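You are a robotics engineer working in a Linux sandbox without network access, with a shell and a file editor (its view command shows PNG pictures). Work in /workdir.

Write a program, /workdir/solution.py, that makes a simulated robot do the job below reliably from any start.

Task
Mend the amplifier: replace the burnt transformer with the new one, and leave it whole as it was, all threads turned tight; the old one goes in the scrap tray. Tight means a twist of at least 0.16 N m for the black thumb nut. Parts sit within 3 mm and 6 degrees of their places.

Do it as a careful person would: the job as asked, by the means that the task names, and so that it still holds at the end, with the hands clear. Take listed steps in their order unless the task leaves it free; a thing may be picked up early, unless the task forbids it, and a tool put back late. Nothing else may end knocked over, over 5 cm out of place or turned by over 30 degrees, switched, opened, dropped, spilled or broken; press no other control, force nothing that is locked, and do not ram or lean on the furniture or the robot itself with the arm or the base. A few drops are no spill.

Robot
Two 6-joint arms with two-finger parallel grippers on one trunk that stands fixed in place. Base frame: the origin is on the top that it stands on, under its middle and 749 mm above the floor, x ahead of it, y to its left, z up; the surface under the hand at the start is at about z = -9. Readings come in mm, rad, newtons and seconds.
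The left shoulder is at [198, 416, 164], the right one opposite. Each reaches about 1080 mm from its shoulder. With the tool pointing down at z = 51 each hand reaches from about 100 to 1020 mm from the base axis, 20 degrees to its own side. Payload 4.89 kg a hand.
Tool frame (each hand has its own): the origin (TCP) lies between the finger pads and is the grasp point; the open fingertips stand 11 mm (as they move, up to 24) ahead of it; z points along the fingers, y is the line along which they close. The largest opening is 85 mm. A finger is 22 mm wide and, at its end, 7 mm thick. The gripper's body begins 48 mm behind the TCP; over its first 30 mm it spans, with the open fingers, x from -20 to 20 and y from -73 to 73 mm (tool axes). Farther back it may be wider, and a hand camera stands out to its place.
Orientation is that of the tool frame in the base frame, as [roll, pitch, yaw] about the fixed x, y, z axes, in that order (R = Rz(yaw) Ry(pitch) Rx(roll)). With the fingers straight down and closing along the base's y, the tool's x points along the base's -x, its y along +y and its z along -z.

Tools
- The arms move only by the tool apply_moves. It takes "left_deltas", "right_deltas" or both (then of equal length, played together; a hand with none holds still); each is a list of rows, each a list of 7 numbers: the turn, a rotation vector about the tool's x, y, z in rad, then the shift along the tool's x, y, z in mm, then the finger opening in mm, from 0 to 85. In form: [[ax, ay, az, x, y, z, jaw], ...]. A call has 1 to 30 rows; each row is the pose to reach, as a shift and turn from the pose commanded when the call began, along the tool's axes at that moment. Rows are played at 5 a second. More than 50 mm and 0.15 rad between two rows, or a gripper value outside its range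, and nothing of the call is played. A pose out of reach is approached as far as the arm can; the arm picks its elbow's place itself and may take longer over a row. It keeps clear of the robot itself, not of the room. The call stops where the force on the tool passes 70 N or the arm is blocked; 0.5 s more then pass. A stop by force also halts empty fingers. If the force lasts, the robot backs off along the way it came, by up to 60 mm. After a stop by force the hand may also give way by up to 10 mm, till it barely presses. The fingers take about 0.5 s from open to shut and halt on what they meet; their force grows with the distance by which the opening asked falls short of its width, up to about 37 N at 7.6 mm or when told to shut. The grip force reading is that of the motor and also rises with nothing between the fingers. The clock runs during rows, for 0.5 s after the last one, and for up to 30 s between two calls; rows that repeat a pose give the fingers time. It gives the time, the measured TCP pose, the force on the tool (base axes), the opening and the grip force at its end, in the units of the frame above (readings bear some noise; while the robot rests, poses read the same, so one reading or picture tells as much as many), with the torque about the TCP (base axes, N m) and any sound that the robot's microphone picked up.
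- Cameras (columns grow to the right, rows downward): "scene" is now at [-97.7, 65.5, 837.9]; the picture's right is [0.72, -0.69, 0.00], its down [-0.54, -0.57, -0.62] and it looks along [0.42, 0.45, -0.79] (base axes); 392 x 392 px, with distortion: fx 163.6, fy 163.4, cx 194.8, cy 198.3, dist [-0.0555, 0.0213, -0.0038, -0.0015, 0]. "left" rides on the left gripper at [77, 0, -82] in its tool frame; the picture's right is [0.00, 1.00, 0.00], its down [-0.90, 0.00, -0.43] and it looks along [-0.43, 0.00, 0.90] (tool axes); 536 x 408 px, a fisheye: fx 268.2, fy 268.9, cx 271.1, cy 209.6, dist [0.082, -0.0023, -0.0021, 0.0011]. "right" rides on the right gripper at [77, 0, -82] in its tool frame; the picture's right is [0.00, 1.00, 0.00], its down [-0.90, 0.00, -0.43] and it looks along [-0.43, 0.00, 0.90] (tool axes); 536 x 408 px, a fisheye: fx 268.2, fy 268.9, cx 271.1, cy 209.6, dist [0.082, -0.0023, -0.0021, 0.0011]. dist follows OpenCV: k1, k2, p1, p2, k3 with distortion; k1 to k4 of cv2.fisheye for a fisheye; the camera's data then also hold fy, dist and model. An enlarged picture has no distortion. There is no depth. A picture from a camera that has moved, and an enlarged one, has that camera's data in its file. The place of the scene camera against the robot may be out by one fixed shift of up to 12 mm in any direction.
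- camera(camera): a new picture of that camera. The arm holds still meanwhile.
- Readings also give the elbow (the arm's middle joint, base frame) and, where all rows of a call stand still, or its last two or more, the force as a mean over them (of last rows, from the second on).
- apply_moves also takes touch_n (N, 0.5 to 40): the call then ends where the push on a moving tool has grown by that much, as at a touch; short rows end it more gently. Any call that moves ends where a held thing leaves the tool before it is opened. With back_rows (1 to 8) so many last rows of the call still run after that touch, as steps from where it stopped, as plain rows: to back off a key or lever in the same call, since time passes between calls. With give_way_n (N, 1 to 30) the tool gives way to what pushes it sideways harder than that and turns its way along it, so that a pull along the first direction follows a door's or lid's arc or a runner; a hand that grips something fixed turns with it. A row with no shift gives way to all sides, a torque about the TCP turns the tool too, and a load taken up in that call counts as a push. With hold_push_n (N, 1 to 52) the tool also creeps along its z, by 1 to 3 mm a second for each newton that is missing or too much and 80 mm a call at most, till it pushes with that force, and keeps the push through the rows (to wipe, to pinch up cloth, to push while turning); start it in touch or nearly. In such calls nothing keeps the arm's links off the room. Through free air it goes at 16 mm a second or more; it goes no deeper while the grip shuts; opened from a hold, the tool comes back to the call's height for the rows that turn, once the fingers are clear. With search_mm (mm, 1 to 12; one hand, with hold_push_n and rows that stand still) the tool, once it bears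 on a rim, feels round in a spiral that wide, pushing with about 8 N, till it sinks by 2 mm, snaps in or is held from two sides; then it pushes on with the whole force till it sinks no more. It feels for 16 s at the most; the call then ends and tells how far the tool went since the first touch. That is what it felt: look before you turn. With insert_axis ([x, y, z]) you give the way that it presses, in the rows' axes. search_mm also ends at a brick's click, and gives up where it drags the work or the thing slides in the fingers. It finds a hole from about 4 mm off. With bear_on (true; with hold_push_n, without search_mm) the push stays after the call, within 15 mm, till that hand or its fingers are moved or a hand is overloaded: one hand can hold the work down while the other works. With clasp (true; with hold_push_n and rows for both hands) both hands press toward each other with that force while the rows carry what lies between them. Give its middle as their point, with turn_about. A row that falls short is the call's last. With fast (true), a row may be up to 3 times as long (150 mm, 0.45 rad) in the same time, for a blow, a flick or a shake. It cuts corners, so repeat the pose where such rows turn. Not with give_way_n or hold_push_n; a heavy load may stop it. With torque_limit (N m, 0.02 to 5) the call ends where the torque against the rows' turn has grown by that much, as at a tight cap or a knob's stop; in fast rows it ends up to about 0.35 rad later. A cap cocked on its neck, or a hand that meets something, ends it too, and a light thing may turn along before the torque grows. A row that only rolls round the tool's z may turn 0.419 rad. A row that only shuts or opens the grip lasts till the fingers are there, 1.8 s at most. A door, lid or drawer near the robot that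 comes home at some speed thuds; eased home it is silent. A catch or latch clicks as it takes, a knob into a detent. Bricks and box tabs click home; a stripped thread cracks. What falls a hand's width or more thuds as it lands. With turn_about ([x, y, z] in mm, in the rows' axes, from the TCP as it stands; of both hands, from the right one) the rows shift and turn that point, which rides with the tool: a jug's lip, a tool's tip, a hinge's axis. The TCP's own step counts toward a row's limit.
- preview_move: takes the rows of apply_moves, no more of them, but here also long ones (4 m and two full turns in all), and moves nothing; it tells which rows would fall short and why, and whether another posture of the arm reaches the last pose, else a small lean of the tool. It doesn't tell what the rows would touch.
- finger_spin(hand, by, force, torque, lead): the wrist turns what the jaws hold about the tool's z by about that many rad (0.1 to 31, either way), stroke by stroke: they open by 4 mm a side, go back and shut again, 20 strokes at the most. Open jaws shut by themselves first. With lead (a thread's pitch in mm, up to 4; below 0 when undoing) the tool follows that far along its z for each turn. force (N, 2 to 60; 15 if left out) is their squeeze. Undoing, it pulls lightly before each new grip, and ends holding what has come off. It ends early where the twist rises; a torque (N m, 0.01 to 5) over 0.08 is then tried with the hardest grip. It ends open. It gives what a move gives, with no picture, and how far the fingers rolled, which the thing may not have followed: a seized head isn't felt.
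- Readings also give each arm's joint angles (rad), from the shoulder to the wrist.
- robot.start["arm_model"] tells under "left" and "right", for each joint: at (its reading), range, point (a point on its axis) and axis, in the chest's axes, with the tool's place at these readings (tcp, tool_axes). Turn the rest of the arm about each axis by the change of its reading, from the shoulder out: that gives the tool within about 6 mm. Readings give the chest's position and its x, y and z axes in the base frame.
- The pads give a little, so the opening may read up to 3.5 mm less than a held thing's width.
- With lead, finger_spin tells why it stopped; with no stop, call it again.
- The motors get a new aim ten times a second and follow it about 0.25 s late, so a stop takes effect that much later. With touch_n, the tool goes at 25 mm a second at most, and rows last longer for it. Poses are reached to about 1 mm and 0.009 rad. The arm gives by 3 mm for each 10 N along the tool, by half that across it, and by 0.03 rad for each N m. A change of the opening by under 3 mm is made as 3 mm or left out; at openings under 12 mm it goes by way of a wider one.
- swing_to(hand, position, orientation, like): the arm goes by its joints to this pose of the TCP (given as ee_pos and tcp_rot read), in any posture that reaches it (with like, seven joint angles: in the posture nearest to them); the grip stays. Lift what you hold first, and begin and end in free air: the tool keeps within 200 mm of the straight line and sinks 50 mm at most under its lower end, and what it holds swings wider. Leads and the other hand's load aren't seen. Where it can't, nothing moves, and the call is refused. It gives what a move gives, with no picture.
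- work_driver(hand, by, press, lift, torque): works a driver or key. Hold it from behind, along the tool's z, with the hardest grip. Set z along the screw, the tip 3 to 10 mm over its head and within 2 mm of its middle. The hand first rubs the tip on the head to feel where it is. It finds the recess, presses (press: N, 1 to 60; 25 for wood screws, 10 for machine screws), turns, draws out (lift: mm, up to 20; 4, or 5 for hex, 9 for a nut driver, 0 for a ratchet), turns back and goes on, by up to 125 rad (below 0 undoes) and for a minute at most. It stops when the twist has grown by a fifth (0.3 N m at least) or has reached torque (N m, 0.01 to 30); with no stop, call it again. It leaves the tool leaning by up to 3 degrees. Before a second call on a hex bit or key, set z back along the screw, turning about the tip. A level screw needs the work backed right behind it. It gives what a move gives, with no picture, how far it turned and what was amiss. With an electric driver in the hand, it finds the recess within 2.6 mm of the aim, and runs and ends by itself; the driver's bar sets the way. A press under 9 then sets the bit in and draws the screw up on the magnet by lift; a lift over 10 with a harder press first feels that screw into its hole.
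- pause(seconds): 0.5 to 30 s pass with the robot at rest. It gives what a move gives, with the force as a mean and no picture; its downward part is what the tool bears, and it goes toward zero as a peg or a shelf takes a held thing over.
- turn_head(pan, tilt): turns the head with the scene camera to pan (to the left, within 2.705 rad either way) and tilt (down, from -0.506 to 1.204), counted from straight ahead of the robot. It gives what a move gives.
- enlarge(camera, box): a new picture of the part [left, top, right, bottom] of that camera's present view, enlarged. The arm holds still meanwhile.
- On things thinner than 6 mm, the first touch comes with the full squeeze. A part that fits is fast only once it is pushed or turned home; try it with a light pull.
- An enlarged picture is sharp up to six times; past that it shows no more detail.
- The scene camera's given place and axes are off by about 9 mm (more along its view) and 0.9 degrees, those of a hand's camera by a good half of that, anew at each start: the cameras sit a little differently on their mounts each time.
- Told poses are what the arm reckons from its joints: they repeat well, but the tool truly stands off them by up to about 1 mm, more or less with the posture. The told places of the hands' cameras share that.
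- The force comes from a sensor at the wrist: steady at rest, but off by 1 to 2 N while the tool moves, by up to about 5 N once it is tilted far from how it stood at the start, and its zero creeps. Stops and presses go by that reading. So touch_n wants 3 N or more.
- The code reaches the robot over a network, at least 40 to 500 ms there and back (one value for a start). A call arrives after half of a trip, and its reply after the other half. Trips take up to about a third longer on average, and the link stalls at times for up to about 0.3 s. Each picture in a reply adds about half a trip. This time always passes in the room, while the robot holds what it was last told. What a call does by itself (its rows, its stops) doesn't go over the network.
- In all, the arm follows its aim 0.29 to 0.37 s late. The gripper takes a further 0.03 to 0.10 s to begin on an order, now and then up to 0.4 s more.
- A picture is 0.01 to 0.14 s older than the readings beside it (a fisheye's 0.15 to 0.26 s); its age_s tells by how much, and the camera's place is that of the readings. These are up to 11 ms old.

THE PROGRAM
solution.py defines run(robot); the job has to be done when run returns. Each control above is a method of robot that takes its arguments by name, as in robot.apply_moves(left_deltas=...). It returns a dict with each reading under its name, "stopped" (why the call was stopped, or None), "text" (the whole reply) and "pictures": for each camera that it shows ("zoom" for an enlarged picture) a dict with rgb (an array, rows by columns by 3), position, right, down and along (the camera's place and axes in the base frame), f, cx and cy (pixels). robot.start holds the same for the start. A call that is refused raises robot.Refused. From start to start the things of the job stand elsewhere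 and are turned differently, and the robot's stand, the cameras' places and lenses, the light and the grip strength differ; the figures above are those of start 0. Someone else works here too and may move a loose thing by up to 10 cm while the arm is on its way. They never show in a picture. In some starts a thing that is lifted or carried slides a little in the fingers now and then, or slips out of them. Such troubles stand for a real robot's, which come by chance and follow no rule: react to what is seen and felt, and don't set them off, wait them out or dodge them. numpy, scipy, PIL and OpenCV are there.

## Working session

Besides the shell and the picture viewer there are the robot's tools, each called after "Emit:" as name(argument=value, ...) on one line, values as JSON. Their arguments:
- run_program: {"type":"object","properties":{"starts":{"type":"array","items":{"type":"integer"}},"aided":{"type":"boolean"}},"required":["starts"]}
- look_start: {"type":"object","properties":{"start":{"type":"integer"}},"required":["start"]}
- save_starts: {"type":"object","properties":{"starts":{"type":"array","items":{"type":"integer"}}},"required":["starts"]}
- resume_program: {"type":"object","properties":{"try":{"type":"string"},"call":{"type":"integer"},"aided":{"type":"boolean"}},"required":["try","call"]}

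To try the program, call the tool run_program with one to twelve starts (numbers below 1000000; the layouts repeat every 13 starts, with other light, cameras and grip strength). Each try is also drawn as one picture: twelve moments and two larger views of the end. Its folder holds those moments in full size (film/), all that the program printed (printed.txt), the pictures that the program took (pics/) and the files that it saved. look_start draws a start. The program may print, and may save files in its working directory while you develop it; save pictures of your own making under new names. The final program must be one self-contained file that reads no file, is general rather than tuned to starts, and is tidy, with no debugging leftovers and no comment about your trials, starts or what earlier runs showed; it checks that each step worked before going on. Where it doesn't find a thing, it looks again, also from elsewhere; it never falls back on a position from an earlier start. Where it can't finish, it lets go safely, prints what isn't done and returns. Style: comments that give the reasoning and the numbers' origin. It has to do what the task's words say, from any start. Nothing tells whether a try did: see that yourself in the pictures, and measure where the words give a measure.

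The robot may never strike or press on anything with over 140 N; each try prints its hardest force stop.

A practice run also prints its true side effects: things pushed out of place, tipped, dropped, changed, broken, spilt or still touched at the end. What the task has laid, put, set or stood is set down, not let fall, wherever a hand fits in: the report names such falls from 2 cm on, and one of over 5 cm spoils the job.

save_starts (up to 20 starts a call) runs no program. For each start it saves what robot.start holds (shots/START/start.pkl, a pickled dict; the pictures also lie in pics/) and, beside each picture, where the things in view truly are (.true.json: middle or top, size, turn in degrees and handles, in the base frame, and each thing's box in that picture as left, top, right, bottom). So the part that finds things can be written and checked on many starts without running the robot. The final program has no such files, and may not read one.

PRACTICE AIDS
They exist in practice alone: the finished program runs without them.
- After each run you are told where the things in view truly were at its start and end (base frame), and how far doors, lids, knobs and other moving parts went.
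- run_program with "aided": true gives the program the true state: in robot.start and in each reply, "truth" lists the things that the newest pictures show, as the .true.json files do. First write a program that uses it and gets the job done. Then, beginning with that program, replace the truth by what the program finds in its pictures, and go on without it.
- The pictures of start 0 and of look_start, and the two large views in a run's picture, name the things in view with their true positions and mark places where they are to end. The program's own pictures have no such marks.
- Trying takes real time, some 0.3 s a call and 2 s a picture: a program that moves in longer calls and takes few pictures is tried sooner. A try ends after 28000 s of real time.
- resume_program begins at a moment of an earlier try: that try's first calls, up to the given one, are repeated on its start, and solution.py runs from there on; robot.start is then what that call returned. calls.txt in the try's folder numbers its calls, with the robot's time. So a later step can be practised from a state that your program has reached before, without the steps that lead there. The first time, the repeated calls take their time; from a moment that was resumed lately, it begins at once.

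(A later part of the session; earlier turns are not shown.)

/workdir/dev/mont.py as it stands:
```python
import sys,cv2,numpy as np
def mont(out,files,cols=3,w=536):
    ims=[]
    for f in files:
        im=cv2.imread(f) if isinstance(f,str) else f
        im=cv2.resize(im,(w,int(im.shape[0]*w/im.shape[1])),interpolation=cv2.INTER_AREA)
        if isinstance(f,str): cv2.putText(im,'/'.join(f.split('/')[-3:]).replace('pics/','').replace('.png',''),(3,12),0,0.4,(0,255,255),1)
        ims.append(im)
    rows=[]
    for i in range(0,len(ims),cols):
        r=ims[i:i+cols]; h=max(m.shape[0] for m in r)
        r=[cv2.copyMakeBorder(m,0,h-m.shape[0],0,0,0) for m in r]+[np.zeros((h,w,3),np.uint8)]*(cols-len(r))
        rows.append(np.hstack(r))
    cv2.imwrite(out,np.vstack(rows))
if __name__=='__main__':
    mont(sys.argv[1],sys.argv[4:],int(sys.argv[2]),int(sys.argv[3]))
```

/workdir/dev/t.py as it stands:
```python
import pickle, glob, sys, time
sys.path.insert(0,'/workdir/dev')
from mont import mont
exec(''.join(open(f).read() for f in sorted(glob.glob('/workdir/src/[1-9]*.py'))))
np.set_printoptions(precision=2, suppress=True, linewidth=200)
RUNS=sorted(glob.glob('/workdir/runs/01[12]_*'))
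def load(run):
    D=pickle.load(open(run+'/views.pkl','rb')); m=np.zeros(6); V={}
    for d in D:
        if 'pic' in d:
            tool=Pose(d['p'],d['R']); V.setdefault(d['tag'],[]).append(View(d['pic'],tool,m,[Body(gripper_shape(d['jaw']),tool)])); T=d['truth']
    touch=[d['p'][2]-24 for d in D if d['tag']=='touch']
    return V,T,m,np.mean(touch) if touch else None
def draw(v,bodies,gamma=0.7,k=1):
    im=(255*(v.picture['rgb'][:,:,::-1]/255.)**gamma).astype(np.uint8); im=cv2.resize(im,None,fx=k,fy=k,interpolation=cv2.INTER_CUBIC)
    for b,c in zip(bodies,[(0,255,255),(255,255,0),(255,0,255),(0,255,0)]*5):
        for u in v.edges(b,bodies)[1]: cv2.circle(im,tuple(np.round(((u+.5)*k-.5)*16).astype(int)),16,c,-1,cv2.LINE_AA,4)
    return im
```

Emit:
run_program(starts=[200,201,202,203,204,205,206,207,208,209,210,211])

```text
start 200: the program ran to its end; ended at 928 s after 474 calls; force stops 0; side effects: none; picture: runs/034_start200/film.png
truly, at the start (base frame, mm): amplifier chassis middle [458.0, 522.0, 25.0], turned -87.0 degrees; new transformer middle [229.0, 356.0, 12.0], turned -88.0 degrees; clamp disc middle [464.0, 579.0, 41.0], turned -87.0 degrees; black thumb nut middle [464.0, 579.0, 54.0], turned 94.0 degrees; burnt transformer middle [465.0, 568.0, 22.0], turned -87.0 degrees; scrap tray top [282.0, 122.0, 2.0], turned -135.0 degrees; amplifier leaflet middle [591.0, 167.0, 127.0], turned -134.0 degrees; scrap tray middle [282.0, 122.0, 10.0], turned 45.0 degrees
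truly, at the end (base frame, mm): amplifier chassis middle [457.0, 522.0, 25.0], turned -87.0 degrees; new transformer middle [463.0, 567.0, 22.0], turned -86.0 degrees; clamp disc middle [462.0, 578.0, 41.0], turned -94.0 degrees; black thumb nut middle [462.0, 579.0, 53.0], turned 172.0 degrees; burnt transformer middle [282.0, 125.0, 16.0], turned 149.0 degrees; scrap tray top [282.0, 122.0, 2.0], turned -135.0 degrees; scrap tray middle [282.0, 122.0, 10.0], turned 45.0 degrees; amplifier leaflet middle [591.0, 167.0, 127.0], turned -134.0 degrees
The amplifier is mended and the burnt transformer is in the scrap tray.

start 201: the program ran to its end; ended at 836 s after 515 calls; force stops 0; side effects: none; picture: runs/034_start201/film.png
truly, at the start (base frame, mm): amplifier chassis middle [293.0, 590.0, 18.0], turned -145.0 degrees; new transformer middle [286.0, 331.0, 5.0], turned 111.0 degrees; clamp disc middle [342.0, 615.0, 33.0], turned -145.0 degrees; black thumb nut middle [342.0, 615.0, 45.0], turned 13.0 degrees; burnt transformer middle [333.0, 608.0, 15.0], turned -145.0 degrees; scrap tray top [258.0, 160.0, -5.0], turned 88.0 degrees; amplifier leaflet middle [562.0, 297.0, 119.0], turned -84.0 degrees; scrap tray middle [258.0, 160.0, 4.0], turned -92.0 degrees
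truly, at the end (base frame, mm): amplifier chassis middle [292.0, 590.0, 18.0], turned -145.0 degrees; new transformer middle [333.0, 608.0, 15.0], turned -145.0 degrees; clamp disc middle [342.0, 615.0, 33.0], turned -137.0 degrees; black thumb nut middle [341.0, 695.0, 8.0], turned 79.0 degrees; burnt transformer middle [257.0, 163.0, 9.0], turned 150.0 degrees; scrap tray top [258.0, 160.0, -5.0], turned 88.0 degrees; dimmer switch middle [206.0, -442.0, 17.0], turned -86.0 degrees; blue battery middle [198.0, -517.0, 8.0], turned -90.0 degrees
Stopped: 10 goes at the thumb nut failed: the fingers didn't get down beside the thumb nut. Not done: tightening the nut, a last look at the tray.

start 202: the program ran to its end; ended at 939 s after 402 calls; force stops 0; side effects: none; picture: runs/034_start202/film.png
truly, at the start (base frame, mm): amplifier chassis middle [484.0, 511.0, 25.0], turned 163.0 degrees; new transformer middle [383.0, 280.0, 12.0], turned -46.0 degrees; clamp disc middle [536.0, 486.0, 42.0], turned 163.0 degrees; black thumb nut middle [536.0, 486.0, 55.0], turned 24.0 degrees; burnt transformer middle [525.0, 489.0, 23.0], turned 163.0 degrees; scrap tray top [246.0, 80.0, 2.0], turned 24.0 degrees; scrap tray middle [246.0, 80.0, 10.0], turned -156.0 degrees; amplifier leaflet middle [641.0, 166.0, 123.0], turned -137.0 degrees
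truly, at the end (base frame, mm): amplifier chassis middle [485.0, 510.0, 25.0], turned 163.0 degrees; new transformer middle [525.0, 489.0, 23.0], turned 163.0 degrees; clamp disc middle [536.0, 485.0, 42.0], turned 152.0 degrees; black thumb nut middle [536.0, 485.0, 54.0], turned -58.0 degrees; burnt transformer middle [244.0, 82.0, 16.0], turned 135.0 degrees; scrap tray top [246.0, 80.0, 2.0], turned 24.0 degrees; scrap tray middle [246.0, 80.0, 10.0], turned -156.0 degrees; amplifier leaflet middle [641.0, 166.0, 123.0], turned -137.0 degrees
The amplifier is mended and the burnt transformer is in the scrap tray.

start 203: the program ran to its end; ended at 877 s after 414 calls; force stops 0; side effects: none; picture: runs/034_start203/film.png
truly, at the start (base frame, mm): amplifier chassis middle [195.0, 685.0, 22.0], turned -34.0 degrees; new transformer middle [225.0, 444.0, 9.0], turned -74.0 degrees; clamp disc middle [153.0, 723.0, 38.0], turned -34.0 degrees; black thumb nut middle [153.0, 723.0, 51.0], turned 157.0 degrees; burnt transformer middle [163.0, 717.0, 19.0], turned -34.0 degrees; scrap tray top [279.0, 284.0, -1.0], turned 96.0 degrees; scrap tray middle [279.0, 284.0, 7.0], turned -84.0 degrees; amplifier leaflet middle [568.0, 523.0, 125.0], turned -86.0 degrees
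truly, at the end (base frame, mm): amplifier chassis middle [194.0, 684.0, 22.0], turned -34.0 degrees; new transformer middle [162.0, 716.0, 19.0], turned -33.0 degrees; clamp disc middle [153.0, 722.0, 38.0], turned -37.0 degrees; black thumb nut middle [152.0, 722.0, 50.0], turned -94.0 degrees; burnt transformer middle [278.0, 284.0, 13.0], turned -180.0 degrees; scrap tray top [279.0, 284.0, -1.0], turned 96.0 degrees; scrap tray middle [279.0, 284.0, 7.0], turned -84.0 degrees; dimmer switch middle [261.0, -388.0, 21.0], turned -81.0 degrees; amplifier leaflet middle [568.0, 523.0, 125.0], turned -86.0 degrees; blue battery middle [260.0, -463.0, 12.0], turned -85.0 degrees; lantern deck middle [384.0, -500.0, 11.0], turned -76.0 degrees; blue battery middle [259.0, -533.0, 12.0], turned 81.0 degrees
The amplifier is mended and the burnt transformer is in the scrap tray.

start 204: the program ran to its end; ended at 907 s after 478 calls; force stops 0; side effects: none; picture: runs/034_start204/film.png
truly, at the start (base frame, mm): amplifier chassis middle [236.0, 675.0, 20.0], turned -138.0 degrees; new transformer middle [235.0, 473.0, 8.0], turned -23.0 degrees; clamp disc middle [279.0, 703.0, 34.0], turned -138.0 degrees; black thumb nut middle [279.0, 703.0, 45.0], turned -138.0 degrees; burnt transformer middle [271.0, 696.0, 17.0], turned -138.0 degrees; scrap tray top [255.0, 270.0, -1.0], turned 94.0 degrees; lantern deck middle [281.0, -490.0, 13.0], turned -81.0 degrees; dimmer switch middle [169.0, -367.0, 23.0], turned -86.0 degrees
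truly, at the end (base frame, mm): amplifier chassis middle [237.0, 674.0, 20.0], turned -138.0 degrees; new transformer middle [273.0, 696.0, 17.0], turned -138.0 degrees; clamp disc middle [280.0, 702.0, 34.0], turned -121.0 degrees; black thumb nut middle [280.0, 702.0, 45.0], turned 136.0 degrees; burnt transformer middle [253.0, 271.0, 12.0], turned 180.0 degrees; scrap tray top [255.0, 270.0, -1.0], turned 94.0 degrees; scrap tray middle [255.0, 270.0, 6.0], turned -86.0 degrees; amplifier leaflet middle [497.0, 342.0, 123.0], turned -85.0 degrees; dimmer switch middle [169.0, -367.0, 23.0], turned -86.0 degrees; blue battery middle [161.0, -442.0, 12.0], turned -90.0 degrees; lantern deck middle [281.0, -490.0, 13.0], turned -81.0 degrees; blue battery middle [153.0, -511.0, 12.0], turned 76.0 degrees
The amplifier is mended and the burnt transformer is in the scrap tray.

start 205: the program ran to its end; ended at 755 s after 387 calls; force stops 0; side effects: none; picture: runs/034_start205/film.png
truly, at the start (base frame, mm): amplifier chassis middle [463.0, 462.0, 22.0], turned -96.0 degrees; new transformer middle [239.0, 350.0, 9.0], turned -179.0 degrees; clamp disc middle [478.0, 517.0, 38.0], turned -96.0 degrees; black thumb nut middle [478.0, 517.0, 51.0], turned -25.0 degrees; burnt transformer middle [477.0, 505.0, 19.0], turned -96.0 degrees; scrap tray top [212.0, 72.0, -2.0], turned 18.0 degrees; amplifier leaflet middle [620.0, 152.0, 134.0], turned -127.0 degrees; scrap tray middle [212.0, 72.0, 6.0], turned -162.0 degrees
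truly, at the end (base frame, mm): amplifier chassis middle [462.0, 462.0, 22.0], turned -96.0 degrees; new transformer middle [475.0, 505.0, 19.0], turned -95.0 degrees; clamp disc middle [475.0, 517.0, 38.0], turned -88.0 degrees; black thumb nut middle [476.0, 517.0, 49.0], turned 11.0 degrees; burnt transformer middle [210.0, 73.0, 13.0], turned 135.0 degrees; scrap tray top [212.0, 72.0, -2.0], turned 18.0 degrees; scrap tray middle [212.0, 72.0, 6.0], turned -162.0 degrees; amplifier leaflet middle [620.0, 152.0, 134.0], turned -127.0 degrees
The amplifier is mended and the burnt transformer is in the scrap tray.

start 206: the program ran to its end; ended at 956 s after 446 calls; force stops 0; side effects: none; picture: runs/034_start206/film.png
truly, at the start (base frame, mm): amplifier chassis middle [243.0, 598.0, 22.0], turned -36.0 degrees; new transformer middle [301.0, 396.0, 10.0], turned -11.0 degrees; clamp disc middle [206.0, 635.0, 37.0], turned -36.0 degrees; black thumb nut middle [206.0, 635.0, 48.0], turned -36.0 degrees; burnt transformer middle [215.0, 629.0, 20.0], turned -36.0 degrees; scrap tray top [125.0, 244.0, 1.0], turned -153.0 degrees
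truly, at the end (base frame, mm): amplifier chassis middle [242.0, 597.0, 22.0], turned -35.0 degrees; new transformer middle [213.0, 627.0, 20.0], turned -35.0 degrees; clamp disc middle [204.0, 633.0, 37.0], turned -12.0 degrees; burnt transformer middle [124.0, 242.0, 14.0], turned -166.0 degrees; scrap tray top [125.0, 244.0, 1.0], turned -153.0 degrees; scrap tray middle [125.0, 244.0, 9.0], turned 27.0 degrees; dimmer switch middle [254.0, -525.0, 26.0], turned -78.0 degrees; amplifier leaflet middle [527.0, 431.0, 120.0], turned -92.0 degrees
The amplifier is mended and the burnt transformer is in the scrap tray.

start 207: the program ran to its end; ended at 836 s after 423 calls; force stops 0; side effects: none; picture: runs/034_start207/film.png
truly, at the start (base frame, mm): amplifier chassis middle [310.0, 690.0, 16.0], turned -96.0 degrees; new transformer middle [302.0, 469.0, 4.0], turned -47.0 degrees; clamp disc middle [324.0, 741.0, 31.0], turned -96.0 degrees; black thumb nut middle [324.0, 741.0, 43.0], turned -74.0 degrees; burnt transformer middle [322.0, 730.0, 14.0], turned -96.0 degrees; scrap tray top [225.0, 199.0, -5.0], turned 90.0 degrees; amplifier leaflet middle [543.0, 560.0, 131.0], turned -88.0 degrees; scrap tray middle [225.0, 199.0, 3.0], turned -90.0 degrees
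truly, at the end (base frame, mm): amplifier chassis middle [310.0, 690.0, 16.0], turned -96.0 degrees; new transformer middle [323.0, 731.0, 14.0], turned -96.0 degrees; burnt transformer middle [223.0, 203.0, 8.0], turned 150.0 degrees; scrap tray top [225.0, 199.0, -5.0], turned 90.0 degrees; scrap tray middle [225.0, 199.0, 3.0], turned -90.0 degrees; dimmer switch middle [316.0, -378.0, 17.0], turned -77.0 degrees; blue battery middle [320.0, -453.0, 8.0], turned -81.0 degrees; blue battery middle [325.0, -523.0, 8.0], turned 85.0 degrees; lantern deck middle [447.0, -480.0, 9.0], turned -72.0 degrees
The amplifier is mended and the burnt transformer is in the scrap tray.

start 208: the program ran to its end; ended at 943 s after 395 calls; force stops 0; side effects: none; picture: runs/034_start208/film.png
truly, at the start (base frame, mm): amplifier chassis middle [290.0, 542.0, 17.0], turned -123.0 degrees; new transformer middle [226.0, 273.0, 5.0], turned 106.0 degrees; clamp disc middle [326.0, 582.0, 32.0], turned -123.0 degrees; black thumb nut middle [326.0, 582.0, 44.0], turned 154.0 degrees; burnt transformer middle [320.0, 573.0, 14.0], turned -123.0 degrees; scrap tray top [343.0, 117.0, -5.0], turned 105.0 degrees; scrap tray middle [343.0, 117.0, 3.0], turned -75.0 degrees; amplifier leaflet middle [572.0, 341.0, 116.0], turned -80.0 degrees
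truly, at the end (base frame, mm): amplifier chassis middle [290.0, 542.0, 17.0], turned -123.0 degrees; new transformer middle [320.0, 573.0, 14.0], turned -123.0 degrees; clamp disc middle [326.0, 582.0, 32.0], turned -130.0 degrees; black thumb nut middle [326.0, 582.0, 43.0], turned 107.0 degrees; burnt transformer middle [342.0, 121.0, 9.0], turned 150.0 degrees; scrap tray top [343.0, 117.0, -5.0], turned 105.0 degrees; scrap tray middle [343.0, 117.0, 3.0], turned -75.0 degrees; amplifier leaflet middle [572.0, 341.0, 116.0], turned -80.0 degrees; dimmer switch middle [334.0, -481.0, 20.0], turned -75.0 degrees
The amplifier is mended and the burnt transformer is in the scrap tray.

start 209: the program ran to its end; ended at 851 s after 378 calls; force stops 0; side effects: none; picture: runs/034_start209/film.png
truly, at the start (base frame, mm): amplifier chassis middle [527.0, 436.0, 22.0], turned -116.0 degrees; new transformer middle [425.0, 289.0, 10.0], turned 139.0 degrees; clamp disc middle [556.0, 478.0, 36.0], turned -116.0 degrees; black thumb nut middle [556.0, 478.0, 47.0], turned -116.0 degrees; burnt transformer middle [552.0, 469.0, 19.0], turned -116.0 degrees; scrap tray top [206.0, 94.0, 1.0], turned 62.0 degrees; amplifier leaflet middle [583.0, 80.0, 127.0], turned -132.0 degrees; scrap tray middle [206.0, 94.0, 10.0], turned -118.0 degrees
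truly, at the end (base frame, mm): amplifier chassis middle [526.0, 436.0, 22.0], turned -116.0 degrees; new transformer middle [550.0, 469.0, 19.0], turned -116.0 degrees; clamp disc middle [555.0, 478.0, 36.0], turned -111.0 degrees; black thumb nut middle [555.0, 479.0, 47.0], turned -173.0 degrees; burnt transformer middle [204.0, 95.0, 14.0], turned 134.0 degrees; scrap tray top [206.0, 94.0, 1.0], turned 62.0 degrees; scrap tray middle [206.0, 94.0, 10.0], turned -118.0 degrees; amplifier leaflet middle [583.0, 80.0, 127.0], turned -132.0 degrees
The amplifier is mended and the burnt transformer is in the scrap tray.

start 210: the program ran to its end; ended at 821 s after 450 calls; force stops 0; side effects: none; picture: runs/034_start210/film.png
truly, at the start (base frame, mm): amplifier chassis middle [286.0, 495.0, 23.0], turned -72.0 degrees; new transformer middle [179.0, 273.0, 11.0], turned 28.0 degrees; clamp disc middle [277.0, 548.0, 39.0], turned -72.0 degrees; black thumb nut middle [277.0, 548.0, 50.0], turned -72.0 degrees; burnt transformer middle [281.0, 537.0, 21.0], turned -72.0 degrees; scrap tray top [169.0, 104.0, 1.0], turned 90.0 degrees; scrap tray middle [169.0, 104.0, 9.0], turned -90.0 degrees; amplifier leaflet middle [552.0, 371.0, 129.0], turned -93.0 degrees
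truly, at the end (base frame, mm): amplifier chassis middle [285.0, 494.0, 23.0], turned -71.0 degrees; new transformer middle [279.0, 537.0, 21.0], turned -71.0 degrees; clamp disc middle [276.0, 548.0, 38.0], turned -56.0 degrees; black thumb nut middle [275.0, 547.0, 50.0], turned 132.0 degrees; burnt transformer middle [167.0, 105.0, 15.0], turned 135.0 degrees; scrap tray top [169.0, 104.0, 1.0], turned 90.0 degrees; scrap tray middle [169.0, 104.0, 9.0], turned -90.0 degrees; dimmer switch middle [242.0, -465.0, 26.0], turned -80.0 degrees; blue battery middle [242.0, -540.0, 15.0], turned -84.0 degrees
The amplifier is mended and the burnt transformer is in the scrap tray.

start 211: the program ran to its end; ended at 791 s after 411 calls; force stops 0; side effects: none; picture: runs/034_start211/film.png
truly, at the start (base frame, mm): amplifier chassis middle [202.0, 623.0, 25.0], turned -84.0 degrees; new transformer middle [454.0, 556.0, 12.0], turned 124.0 degrees; clamp disc middle [205.0, 680.0, 41.0], turned -84.0 degrees; black thumb nut middle [205.0, 680.0, 54.0], turned 29.0 degrees; burnt transformer middle [206.0, 668.0, 22.0], turned -84.0 degrees; scrap tray top [152.0, 202.0, 2.0], turned 96.0 degrees; scrap tray middle [152.0, 202.0, 10.0], turned -84.0 degrees; amplifier leaflet middle [614.0, 334.0, 127.0], turned -96.0 degrees
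truly, at the end (base frame, mm): amplifier chassis middle [202.0, 623.0, 25.0], turned -84.0 degrees; new transformer middle [206.0, 669.0, 22.0], turned -84.0 degrees; clamp disc middle [205.0, 680.0, 41.0], turned -94.0 degrees; burnt transformer middle [152.0, 205.0, 16.0], turned 151.0 degrees; scrap tray top [152.0, 202.0, 2.0], turned 96.0 degrees; scrap tray middle [152.0, 202.0, 10.0], turned -84.0 degrees; dimmer switch middle [251.0, -394.0, 26.0], turned -85.0 degrees; blue battery middle [245.0, -469.0, 15.0], turned -89.0 degrees; lantern deck middle [366.0, -514.0, 17.0], turned -80.0 degrees; blue battery middle [239.0, -539.0, 15.0], turned 77.0 degrees
The amplifier is mended and the burnt transformer is in the scrap tray.
```

View /workdir/runs/034_start201/film.png

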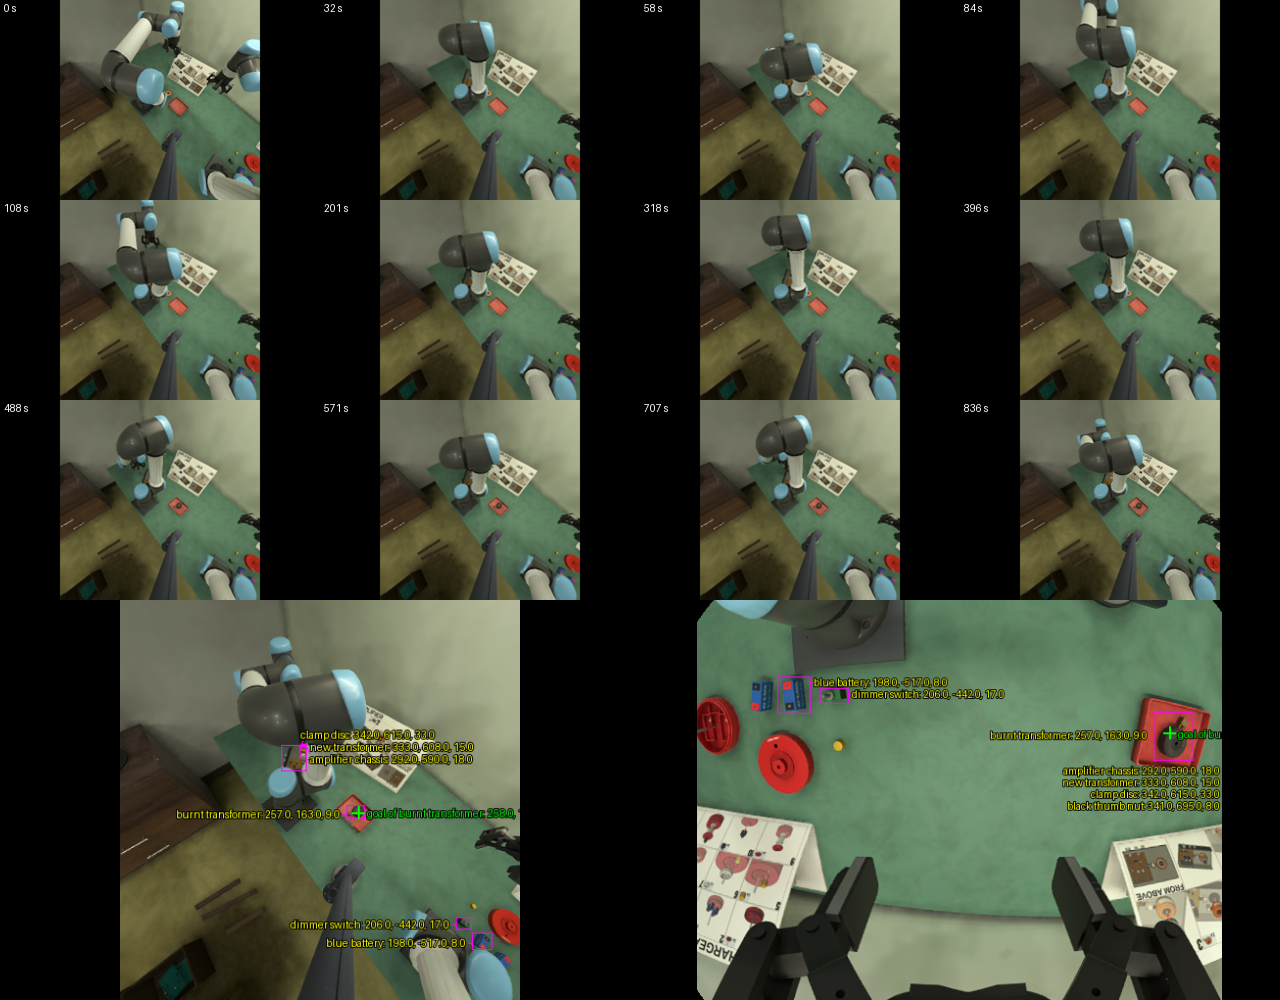

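```bash
cd /workdir && ls runs/034_start201 runs/034_start201/film | head -40; grep -c "" runs/034_start201/calls.txt; grep -n "left the tool\|thud\|finger_spin" runs/034_start201/calls.txt | cut -c1-260; for d in runs/034_*; do echo $d $(grep -c "left the tool" $d/calls.txt) $(grep -ci "thud" $d/calls.txt); done
```

```text
runs/034_start201:
calls.txt
film
film.png
pics
printed.txt
solution.py

runs/034_start201/film:
00_0s.png
01_32s.png
02_58s.png
03_84s.png
04_108s.png
05_201s.png
06_318s.png
07_396s.png
08_488s.png
09_571s.png
10_707s.png
11_836s.png
515
77:77 189.6 s finger_spin
89:89 270.1 s finger_spin
101:101 293.3 s finger_spin
338:338 595.7 s finger_spin
runs/034_start200 0 0
runs/034_start201 0 0
runs/034_start202 0 0
runs/034_start203 0 0
runs/034_start204 0 0
runs/034_start205 0 0
runs/034_start206 0 0
runs/034_start207 0 0
runs/034_start208 0 0
runs/034_start209 0 0
runs/034_start210 0 0
runs/034_start211 0 0
```

```bash
cd /workdir && sed -n 305,375p runs/034_start201/calls.txt | awk '{printf "%s:%s:%s  ", $1,$2,$4}'; echo; ls runs/034_start201/pics | grep png | tr '\n' ' '; cat dev/show.py
```

```text
305:540.5:apply_moves  306:541.5:pause  307:541.6:enlarge  308:543.3:apply_moves  309:544.2:apply_moves  310:545.3:pause  311:545.4:enlarge  312:545.8:preview_move  313:546.8:apply_moves  314:547.7:apply_moves  315:548.6:apply_moves  316:549.7:pause  317:549.8:enlarge  318:551.6:apply_moves  319:553.3:apply_moves  320:554.2:apply_moves  321:555.4:apply_moves  322:556.3:apply_moves  323:557.8:apply_moves  324:558.9:pause  325:559.0:enlarge  326:562.2:apply_moves  327:563.1:apply_moves  328:564.7:apply_moves  329:565.7:pause  330:565.8:enlarge  331:567.8:pause  332:567.9:enlarge  333:570.0:apply_moves  334:570.9:apply_moves  335:571.8:apply_moves  336:572.8:apply_moves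  337:574.7:apply_moves  338:595.7:finger_spin  339:597.0:apply_moves  340:597.9:apply_moves  341:600.1:apply_moves  342:601.2:pause  343:601.2:enlarge  344:602.8:apply_moves  345:603.9:pause  346:604.0:enlarge  347:605.7:apply_moves  348:606.6:apply_moves  349:607.7:pause  350:607.8:enlarge  351:610.0:apply_moves  352:611.6:apply_moves  353:612.7:pause  354:612.8:enlarge  355:615.1:apply_moves  356:616.2:pause  357:616.3:enlarge  358:617.7:apply_moves  359:618.8:pause  360:618.9:enlarge  361:621.8:apply_moves  362:623.7:apply_moves  363:624.8:pause  364:624.9:enlarge  365:628.1:apply_moves  366:629.1:apply_moves  367:630.1:pause  368:630.2:enlarge  369:631.0:preview_move  370:634.1:apply_moves  371:635.0:apply_moves  372:636.1:pause  373:636.2:enlarge  374:638.2:apply_moves  375:639.6:apply_moves  
000_left.png 000_right.png 000_scene.png 006_left.png 008_left.png 011_left.png 013_left.png 018_zoom.png 023_zoom.png 027_zoom.png 031_zoom.png 036_zoom.png 041_zoom.png 046_zoom.png 058_zoom.png 063_zoom.png 067_zoom.png 072_zoom.png 076_left.png 081_zoom.png 087_zoom.png 101_zoom.png 115_zoom.png 125_zoom.png 131_zoom.png 132_left.png 142_zoom.png 146_zoom.png 150_zoom.png 155_zoom.png 164_zoom.png 170_zoom.png 171_left.png 181_zoom.png 185_zoom.png 189_zoom.png 193_left.png 194_left.png 199_zoom.png 207_zoom.png 215_zoom.png 216_left.png 226_zoom.png 230_zoom.png 234_zoom.png 238_zoom.png 247_zoom.png 253_zoom.png 258_zoom.png 260_zoom.png 266_zoom.png 274_zoom.png 280_zoom.png 284_zoom.png 288_zoom.png 292_zoom.png 299_zoom.png 307_zoom.png 313_zoom.png 315_zoom.png 325_zoom.png 331_zoom.png 335_zoom.png 340_zoom.png 344_zoom.png 350_zoom.png 358_zoom.png 363_zoom.png 365_zoom.png 378_zoom.png 381_zoom.png 385_zoom.png 389_zoom.png 392_zoom.png 395_zoom.png 399_zoom.png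 403_zoom.png 409_zoom.png 416_zoom.png 420_zoom.png 425_zoom.png 433_zoom.png 437_zoom.png 442_zoom.png 449_zoom.png 453_zoom.png 458_zoom.png 466_zoom.png 470_zoom.png 475_zoom.png 482_zoom.png 487_zoom.png 492_zoom.png 499_zoom.png 503_zoom.png 508_zoom.png 516_zoom.png 520_zoom.png 525_zoom.png 533_zoom.png 537_zoom.png 542_zoom.png 550_zoom.png 554_zoom.png from t import *
def unplain(b): return Body(Shape(**b['shape']),Pose(b['p'],b['R']),b['scale'],b['score'])
def views(run):
    D=pickle.load(open(glob.glob('/workdir/runs/%s/views.pkl'%run)[0],'rb')); 
    class L:
        def __len__(s): return len(D)
        def __getitem__(s,i):
            d=D[i]; v=View(d['pic'],Pose(d['p'],d['R']),d['mount'].copy(),[unplain(b) for b in d['blockers']]); v.fits=[unplain(b) for b in d['fits']]; v.truth=d['truth']; return v
    return L()
if __name__=='__main__':
    V=views(sys.argv[1]); ims=[]
    for i in sys.argv[4:]:
        v=V[int(i.strip('r'))]; im=draw(v,[] if 'r' in i else v.fits); cv2.putText(im,i,(5,22),0,.8,(0,0,255),2); ims.append(im)
    mont('/tmp/a.png',ims,int(sys.argv[2]),int(sys.argv[3]))
```

```bash
cd /workdir && cat > dev/pics.py <<'E'
from t import *
run, cols, width = sys.argv[1], int(sys.argv[2]), int(sys.argv[3])
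ims=[]
for n in sys.argv[4:]:
    f=sorted(glob.glob('/workdir/runs/%s/pics/%s_*.png'%(run,n)))[0]
    im=cv2.imread(f); im=cv2.resize(im,(500,500*im.shape[0]//im.shape[1])); cv2.putText(im,n,(5,22),0,.8,(0,0,255),2); ims.append(im)
mont('/tmp/a.png',ims,cols,width)
E
./py dev/pics.py 034_start201 4 380 350 358 363 365 378 381 385 389 392 395 409 416
```

```text
(no output)
```

View /tmp/a.png

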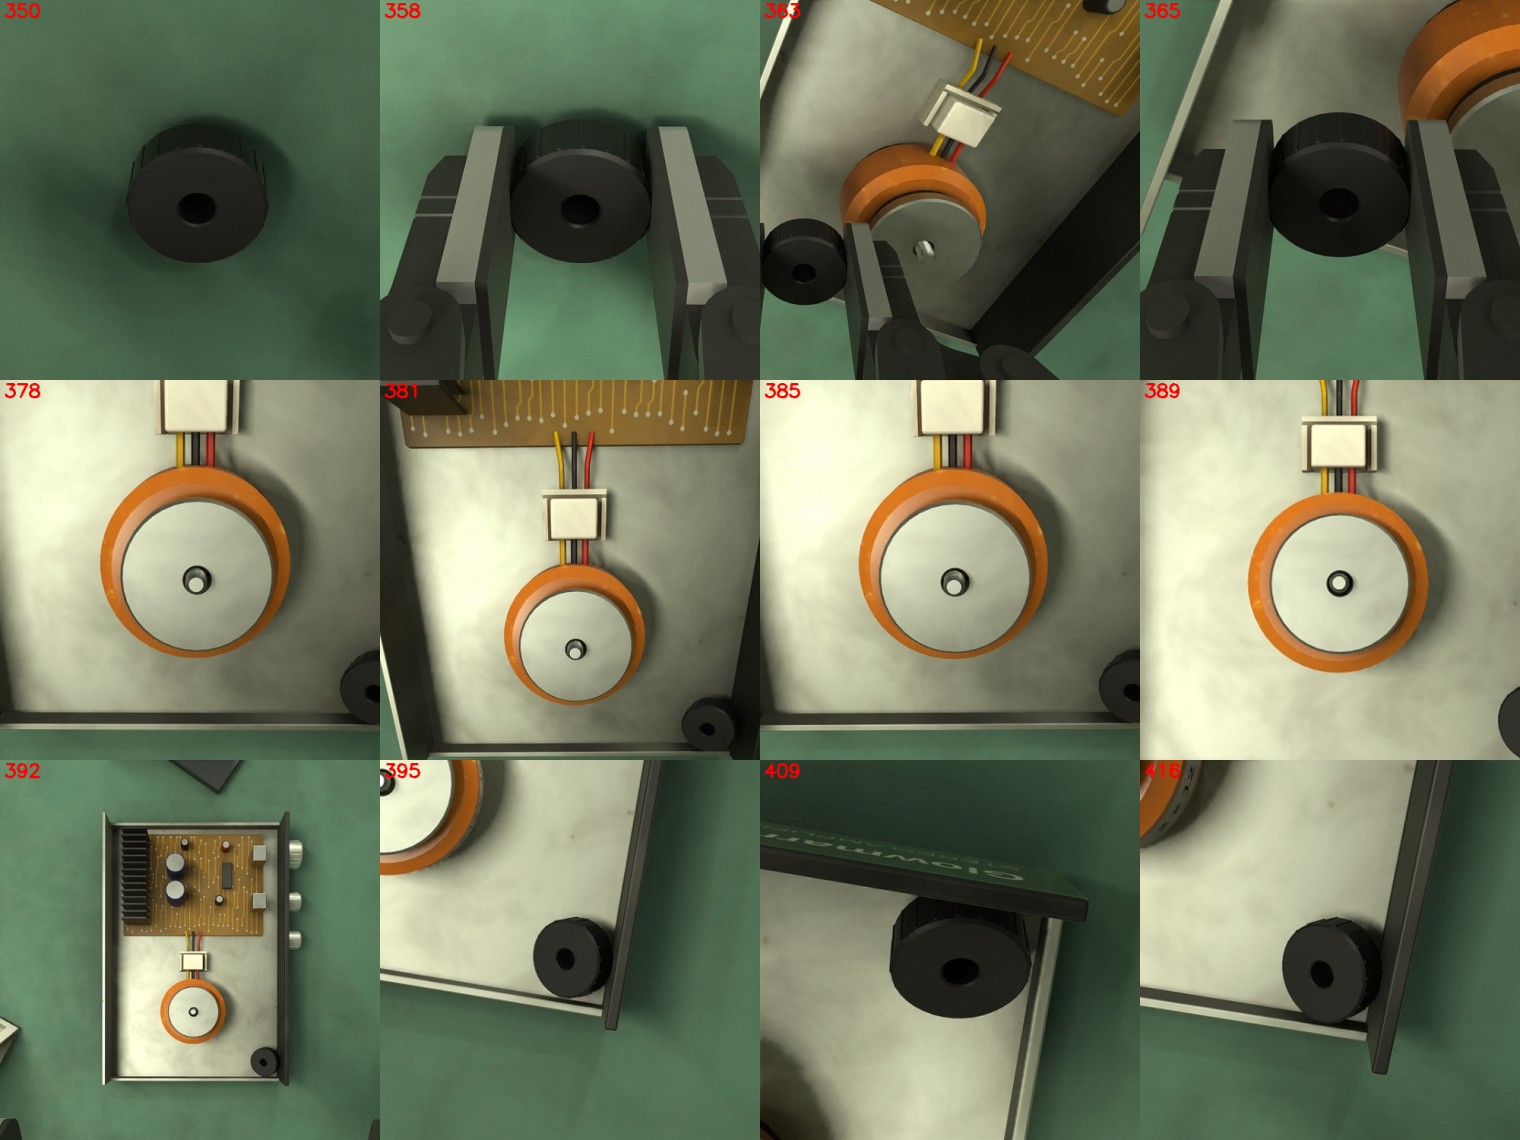

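```bash
cd /workdir && cp solution.py /tmp/final_034.py && cat > solution.py <<'E'
def run(robot):
    print(robot.start["text"][:900])
    r = robot.enlarge(camera="left", box=[200,220,340,360])
    print([t for t in r.get("truth", []) if "nut" in str(t) or "disc" in str(t)])
    raise SystemExit("probe only")
E
```

```text
(no output)
```

Emit:
resume_program(try="034_start201", call=337, aided=true)

```text
start 201: the program crashed; ended at 575 s after 1 calls; force stops 0; side effects: wa nut is still touched; picture: runs/035_start201/film.png
truly, at the start (base frame, mm): amplifier chassis middle [293.0, 590.0, 18.0], turned -145.0 degrees; new transformer middle [286.0, 331.0, 5.0], turned 111.0 degrees; clamp disc middle [342.0, 615.0, 33.0], turned -145.0 degrees; black thumb nut middle [342.0, 615.0, 45.0], turned 13.0 degrees; burnt transformer middle [333.0, 608.0, 15.0], turned -145.0 degrees; scrap tray top [258.0, 160.0, -5.0], turned 88.0 degrees; amplifier leaflet middle [562.0, 297.0, 119.0], turned -84.0 degrees; scrap tray middle [258.0, 160.0, 4.0], turned -92.0 degrees
truly, at the end (base frame, mm): amplifier chassis middle [293.0, 590.0, 18.0], turned -145.0 degrees; new transformer middle [333.0, 608.0, 15.0], turned -145.0 degrees; clamp disc middle [342.0, 615.0, 33.0], turned -137.0 degrees; black thumb nut middle [342.0, 614.0, 50.0], turned -52.0 degrees; burnt transformer middle [257.0, 163.0, 9.0], turned 150.0 degrees; scrap tray top [258.0, 160.0, -5.0], turned 88.0 degrees; amplifier leaflet middle [562.0, 297.0, 119.0], turned -84.0 degrees; dimmer switch middle [206.0, -442.0, 17.0], turned -86.0 degrees; blue battery middle [198.0, -517.0, 8.0], turned -90.0 degrees
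time: 574.7
left_ee_pos: [341.6, 614.2, 68.5]
left_tcp_rot: [-3.134, 0.004, -2.137]
left_ft_force: [0.6, 0.6, -2.3]
left_torque: [0.0, -0.01, -0.02]
left_grip_width: 25.2
left_gripper_force: 32.4
left_joint angles: [-1.012, -0.161, 0.0, 2.503, 2.344, 1.564, -0.007]
left_elbow: [29.8, 358.9, 583.9]
right_ee_pos: [282.4, -233.0, 340.2]
right_tcp_rot: [3.141, 0.003, -3.141]
right_ft_force: [-1.2, 0.5, 0.2]
right_torque: [-0.05, -0.16, 0.0]
right_grip_width: 85.3
right_gripper_force: 0.0
right_joint angles: [0.22, -0.572, 0.0, 1.988, 1.417, 1.571, 0.22]
right_elbow: [-166.1, -462.8, 520.9]
left joints allow a turn about the tool's z of: [2.967, -2.967]
chest position: [-0.0, -0.0, 164.1]
chest axes: [[1.0, 0.0, 0.0], [0.0, 1.0, -0.0001], [0.0, 0.0001, 1.0]]
head pan, tilt: [0.805, 1.14]
stopped in row 7 (left hand): the force on the tool changed by as much as was asked; the commanded pose no
[{'name': 'clamp disc', 'centre': [342.0, 615.0, 33.0], 'size': [43.0, 42.0, 9.0], 'yaw': -137.0, 'tilt': 0, 'foot_top_z': [29.0, 38.0]}, {'name': 'black thumb nut', 'centre': [342.0, 614.0, 50.0], 'size': [26.0, 25.0, 14.0], 'yaw': -52.0, 'tilt': 0, 'foot_top_z': [43.0, 57.0]}]
probe only
```

```bash
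cd /workdir && cat > solution.py <<'E'
def run(robot):
    t = robot.start["text"]
    print(t[:230]); print(t[t.index("head pan"):])
    raise SystemExit("probe only")
E
./py dev/pics.py 035_start201 1 500 00? ; ls runs/035_start201/pics
```

```text
373_zoom.json
373_zoom.pngTraceback (most recent call last):
  File "/workdir/dev/pics.py", line 5, in <module>
    f=sorted(glob.glob('/workdir/runs/%s/pics/%s_*.png'%(run,n)))[0]
      ~~~~~~~~~~~~~~~~~~~~~~~~~~~~~~~~~~~~~~~~~~~~~~~~~~~~~~~~~~~^^^
IndexError: list index out of range
```

Emit:
resume_program(try="034_start201", call=338, aided=true)

```text
start 201: the program crashed; ended at 596 s after 0 calls; force stops 0; side effects: none; picture: runs/036_start201/film.png
truly, at the start (base frame, mm): amplifier chassis middle [293.0, 590.0, 18.0], turned -145.0 degrees; new transformer middle [286.0, 331.0, 5.0], turned 111.0 degrees; clamp disc middle [342.0, 615.0, 33.0], turned -145.0 degrees; black thumb nut middle [342.0, 615.0, 45.0], turned 13.0 degrees; burnt transformer middle [333.0, 608.0, 15.0], turned -145.0 degrees; scrap tray top [258.0, 160.0, -5.0], turned 88.0 degrees; amplifier leaflet middle [562.0, 297.0, 119.0], turned -84.0 degrees; scrap tray middle [258.0, 160.0, 4.0], turned -92.0 degrees
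truly, at the end (base frame, mm): amplifier chassis middle [293.0, 590.0, 18.0], turned -145.0 degrees; new transformer middle [333.0, 607.0, 15.0], turned -145.0 degrees; clamp disc middle [342.0, 615.0, 33.0], turned -137.0 degrees; black thumb nut middle [341.0, 695.0, 8.0], turned 78.0 degrees; burnt transformer middle [257.0, 163.0, 9.0], turned 150.0 degrees; scrap tray top [258.0, 160.0, -5.0], turned 88.0 degrees; amplifier leaflet middle [562.0, 297.0, 119.0], turned -84.0 degrees; dimmer switch middle [206.0, -442.0, 17.0], turned -86.0 degrees; blue battery middle [198.0, -517.0, 8.0], turned -90.0 degrees
time: 595.7
left_ee_pos: [341.4, 614.6, 68.1]
left_tcp_rot: [-3.131, -0.002, -1.615]
left_ft_force: [0.4, 0.3, 0.3]
left_mean force: [0.31, 0.29, 0.27]
left_torque: [-0.05, 0.06, -0.01]
left_grip_width: 0.0
left_gripper_force: 26.
head pan, tilt: [0.805, 1.14]
fingers rolled: 2.618
strokes: 2
stopped: the grip shut on nothing
probe only
```

```bash
cd /workdir && cat dev/tail.py | head -120; grep -h -i "spin" runs/033_start16[0-3]/log.txt | cut -c1-330 | head -40
```

```text
# ======================= DEV INSTRUMENTATION =======================
import functools, pickle, time, traceback
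np.set_printoptions(precision=2, suppress=True, linewidth=200)
_log = open('log.txt', 'w'); _J = []; _depth = [0]; _views = []; _T = {}; _T0 = {}
def say(*a): print('%6.1f' % (_J[0].arm.reading['time'] if _J else 0), ' ' * _depth[0] + ' '.join(map(_s, a)), file=_log, flush=True)
def _s(x):
    if isinstance(x, Pose): return '[%.1f %.1f %.1f y%.1f t%.1f]' % (*x.p, np.degrees(x.yaw), np.degrees(x.tilt))
    if isinstance(x, Body): return '%s s%.3f q%.2f' % (_s(x.pose), x.scale, x.score)
    if isinstance(x, Part): return x.name.split()[0]
    if isinstance(x, View): return 'V%d' % x.n
    if isinstance(x, (list, tuple)): return '(' + ' '.join(map(_s, x[:3])) + ')'
    if isinstance(x, float): return '%.2f' % x
    if callable(x) or hasattr(x, '__next__'): return '.'
    return str(x)
def _trace(owner, name, enter=True, after=None):
    f = getattr(owner, name)
    @functools.wraps(f)
    def g(self, *a, **k):
        if enter: say('>', name, *a[:2])
        _depth[0] += 1
        try: r = f(self, *a, **k)
        except (Hitch, Unfinished) as e:
            if not getattr(e, 'told', 0): say('!!', type(e).__name__, e); e.told = 1
            raise
        finally: _depth[0] -= 1
        if r is not None or after: say('<', name, r if r is not None else '', *(after(self, *a) if after else ()))
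        return r
    setattr(owner, name, g)
_N = {'burnt': 'burnt transformer', 'new': 'new transformer', 'clamp': 'clamp disc', 'thumb': 'black thumb nut'}
def _true(p):
    t = _T.get(_N[p.name.split()[0]])
    return 'TRUE %s y%s t%s z%s' % (t['centre'], t['yaw'], t['tilt'], t['foot_top_z']) if t else ''
for n in 'find_part find_chassis park clear_away scrap build_in feel_for_stud slide_on start_nut tighten let_go withdraw'.split():
    if hasattr(Job, n): _trace(Job, n)
for n in 'lower choose tray_below reach_round set_down over_stud measure_stack achieve'.split(): _trace(Job, n, False)
_trace(Job, 'locate', False, lambda j, p: (p.pose, _true(p)))
_trace(Job, 'locate_chassis', False, lambda j, *a: (j.scene.seat,))
_trace(Job, 'refit_seat', False, lambda j, *a: (j.scene.seat,))
_trace(Job, 'find_tray', False, lambda j, *a: (j.scene.tray, 2 * j.scene.tray.shape.boxes.max((0, 1))[:2]))
_trace(Job, 'find_things', False, lambda j, *a: (j.scene.seat, j.scene.scale, j.mount[:3], np.degrees(j.mount[3:]), 'bench', j.scene.bench, 'nut', j.scene.seat.inward(j.scene.nut.pose.p) / j.scene.scale))
_trace(Job, 'take', False, lambda j, *a: (j.hold, 'w/s', j.arm.opening / j.scene.scale))
_trace(Job, 'check_hold', False, lambda j, *a: (j.hold, 'world', j.held.pose))
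_fr = find_round
def find_round(view, *a, **k):
    b = _fr(view, *a, **k); say('recognise', view, b); _views[view.n]['fits'] = [_plain(b)]; return b
_tr = triangulate
def triangulate(body, views):
    b = _tr(body, views); say('triang', views, b); return b
_ms = Part.measure
def _msr(self, body, views):
    b = _ms(self, body, views)
    for v in views: _views[v.n]['fits'] = [_plain(b)] if b else []
    return b
Part.measure = _msr
_fit = fit
def _plain(b): return dict(shape=vars(b.shape), p=b.pose.p, R=b.pose.R, scale=b.scale, score=b.score)
def fit(bodies, views, *a, **k):
    r = _fit(bodies, views, *a, **k)
    if traceback.extract_stack(limit=2)[0].name in ('reach_round', 'slide_on'): say('fit', views, r)
    for v in views: _views[v.n]['fits'] = [_plain(b) for b in r]; _views[v.n]['mount'] = v.mount.copy()
    return r
_view = Job.view
def _v(self, picture, before):
    v = _view(self, picture, before); v.n = len(_views)
    _views.append(dict(pic=picture, p=v.tool.p, R=v.tool.R, mount=v.mount.copy(), blockers=[_plain(b) for b in v.blockers], fits=[], truth=dict(_T)))
    return v
Job.view = _v
class _Spy:
    def __init__(s, r): s.r = r; s.start = r.start; s.Refused = r.Refused
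    def __getattr__(s, n):
        def call(**k):
            r = getattr(s.r, n)(**k)
            for t in r.get('truth', []):
                if 'centre' in t and 'battery' not in t['name']: t['when'] = r.get('time') or _J[0].arm.reading['time']; _T[t['name']] = t; _T0.setdefault(t['name'], t)
            x = ' | '.join(l for l in r['text'].split('\n') if not l.startswith(('time', 'left_', 'right_', 'chest', 'head', 'left joints', 'right joints', 'stops so far')))
            if n in ('apply_moves', 'finger_spin', 'swing_to') and x: say('  ~', n, x[:330].replace('the force on the tool changed by as much as was asked', 'TOUCH'), r['left_ee_pos'], r['left_ft_force'], r['left_grip_width'])
            return r
        return call
INJECT = 0.0
_drop = {'armed': False, 'rng': None}
_ach = Job.achieve
def _a(self, *a):
    _drop['armed'] = True; return _ach(self, *a)
Job.achieve = _a
_play = Arm.play
def _p(self, poses, **o):
    if INJECT and _J and _J[0].held and _drop['armed'] and not o and norm((poses[-1].p - self.pose.p) * FLAT) > 30:
        if _drop['rng'] is None: _drop['rng'] = np.random.default_rng(int(self.robot.start['pictures']['left']['rgb'].sum()))
        far = norm((np.array([p.p for p in poses]) - _J[0].scene.seat.p) * FLAT)
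        hit = np.flatnonzero((_drop['rng'].random(len(poses)) < INJECT) & (far < 130))
        if len(hit):
            _drop['armed'] = False; rows = self.rows(poses + [poses[-1]] * 2)
            for r in rows['left_deltas'][hit[0]:]: r[6] = min(85, r[6] + 25)
            self.reading = self.robot.apply_moves(**rows); say('INJECTED'); _play(self, [self.pose] * 3); self.reading['stopped'] = 'left'; return 'left'
    return _play(self, poses, **o)
Arm.play = _p
_fp = Job.find_part
def _f(self, part):
    try: _fp(self, part)
    finally: say('FOUND', part, part.pose, _true(part), 'seatxy', self.scene.seat.inward(np.array(_T[_N[part.name.split()[0]]]['centre']))[:2] if _T else '')
Job.find_part = _f
_init = Job.__init__
def _i(self, robot): _init(self, robot); _J.append(self)
Job.__init__ = _i
_run = run
def run(robot):
    try: _run(_Spy(robot))
    except Exception: say(traceback.format_exc()); print(traceback.format_exc()[-400:])
    finally:
        _Spy(robot).camera(camera='scene')
        for k, t in _T.items():
            if k not in _N.values() and (norm(np.subtract(t['centre'], _T0[k]['centre'])) > 1.5 and 'chassis' not in k): print('MOVED', k, _T0[k]['centre'], t['centre'], t['tilt'])
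        if _T and _T.get('amplifier leaflet', {}).get('when', 0) < _J[0].arm.reading['time'] - 100: print('leaflet not seen at end')
        say('END cpu %.0f' % time.process_time(), 'views', len(_views)); pickle.dump(_views, open('views.pkl', 'wb'))
 198.1     ~ finger_spin fingers rolled: -15.359 | strokes: 6 (520.90 504.80 72.10) (0.20 0.60 0.20) 38.00
 283.8     ~ finger_spin fingers rolled: -15.359 | strokes: 6 | stopped: it has come off its thread and is still held (520.70 505.40 79.10) (0.20 0.20 0.10) 24.80
 739.9      ~ finger_spin fingers rolled: 18.326 | strokes: 7 (520.50 505.60 72.60) (-0.10 0.50 -0.10) 38.00
 829.3     ~ finger_spin fingers rolled: 14.19 | strokes: 7 | stopped: the twist at the wrist rose to the torque asked for (519.90 506.20 68.50) (-0.20 0.30 -0.30) 37.60
 132.8     ~ finger_spin fingers rolled: -15.01 | strokes: 6 (463.60 579.40 75.40) (0.00 0.10 -0.30) 40.30
 216.2     ~ finger_spin fingers rolled: -15.184 | strokes: 6 (463.60 579.90 78.10) (0.00 0.50 -0.30) 40.30
 301.1     ~ finger_spin fingers rolled: -5.76 | strokes: 3 | stopped: it has come off its thread and is still held (463.70 579.60 84.90) (-0.50 0.20 -0.90) 26.50
 765.6      ~ finger_spin fingers rolled: 18.326 | strokes: 7 (462.30 580.50 80.90) (-1.10 -0.30 0.00) 39.70
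 851.7     ~ finger_spin fingers rolled: 18.5 | strokes: 7 (462.10 580.90 72.40) (-1.00 -0.10 0.20) 40.30
 928.4     ~ finger_spin fingers rolled: 3.578 | strokes: 4 | stopped: the twist at the wrist rose to the torque asked for (461.70 580.70 70.90) (-0.90 0.30 -0.20) 39.90
 122.2     ~ finger_spin fingers rolled: -15.184 | strokes: 6 (341.90 614.90 65.60) (-0.30 0.30 -0.10) 38.50
 203.8     ~ finger_spin fingers rolled: -15.01 | strokes: 6 (341.90 614.60 68.20) (-0.40 -0.20 0.20) 38.50
 285.2     ~ finger_spin fingers rolled: -2.443 | strokes: 2 | stopped: it has come off its thread and is still held (341.30 613.90 73.50) (-0.10 0.20 -0.20) 25.30
 590.4      ~ finger_spin fingers rolled: 5.76 | strokes: 3 | stopped: the grip shut on nothing (341.40 612.90 67.70) (-0.40 -0.10 1.10) 0.00
 727.2      ~ finger_spin fingers rolled: 18.326 | strokes: 7 (342.70 614.30 65.00) (0.20 0.00 0.00) 38.10
 810.7     ~ finger_spin fingers rolled: 14.399 | strokes: 7 | stopped: the twist at the wrist rose to the torque asked for (343.00 614.10 62.50) (0.40 0.10 -0.30) 38.10
 166.4     ~ finger_spin fingers rolled: -15.184 | strokes: 6 (535.90 485.60 76.60) (0.00 -0.20 0.30) 40.40
 251.1     ~ finger_spin fingers rolled: -8.901 | strokes: 4 | stopped: it has come off its thread and is still held (536.00 485.40 82.80) (-0.50 -0.10 -0.40) 26.40
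 638.7      ~ finger_spin fingers rolled: 18.326 | strokes: 7 (535.90 485.10 75.40) (-0.80 0.10 -0.20) 40.80
 727.7     ~ finger_spin fingers rolled: 14.19 | strokes: 7 | stopped: the twist at the wrist rose to the torque asked for (535.60 485.10 71.40) (-0.10 0.10 -0.30) 40.40
```

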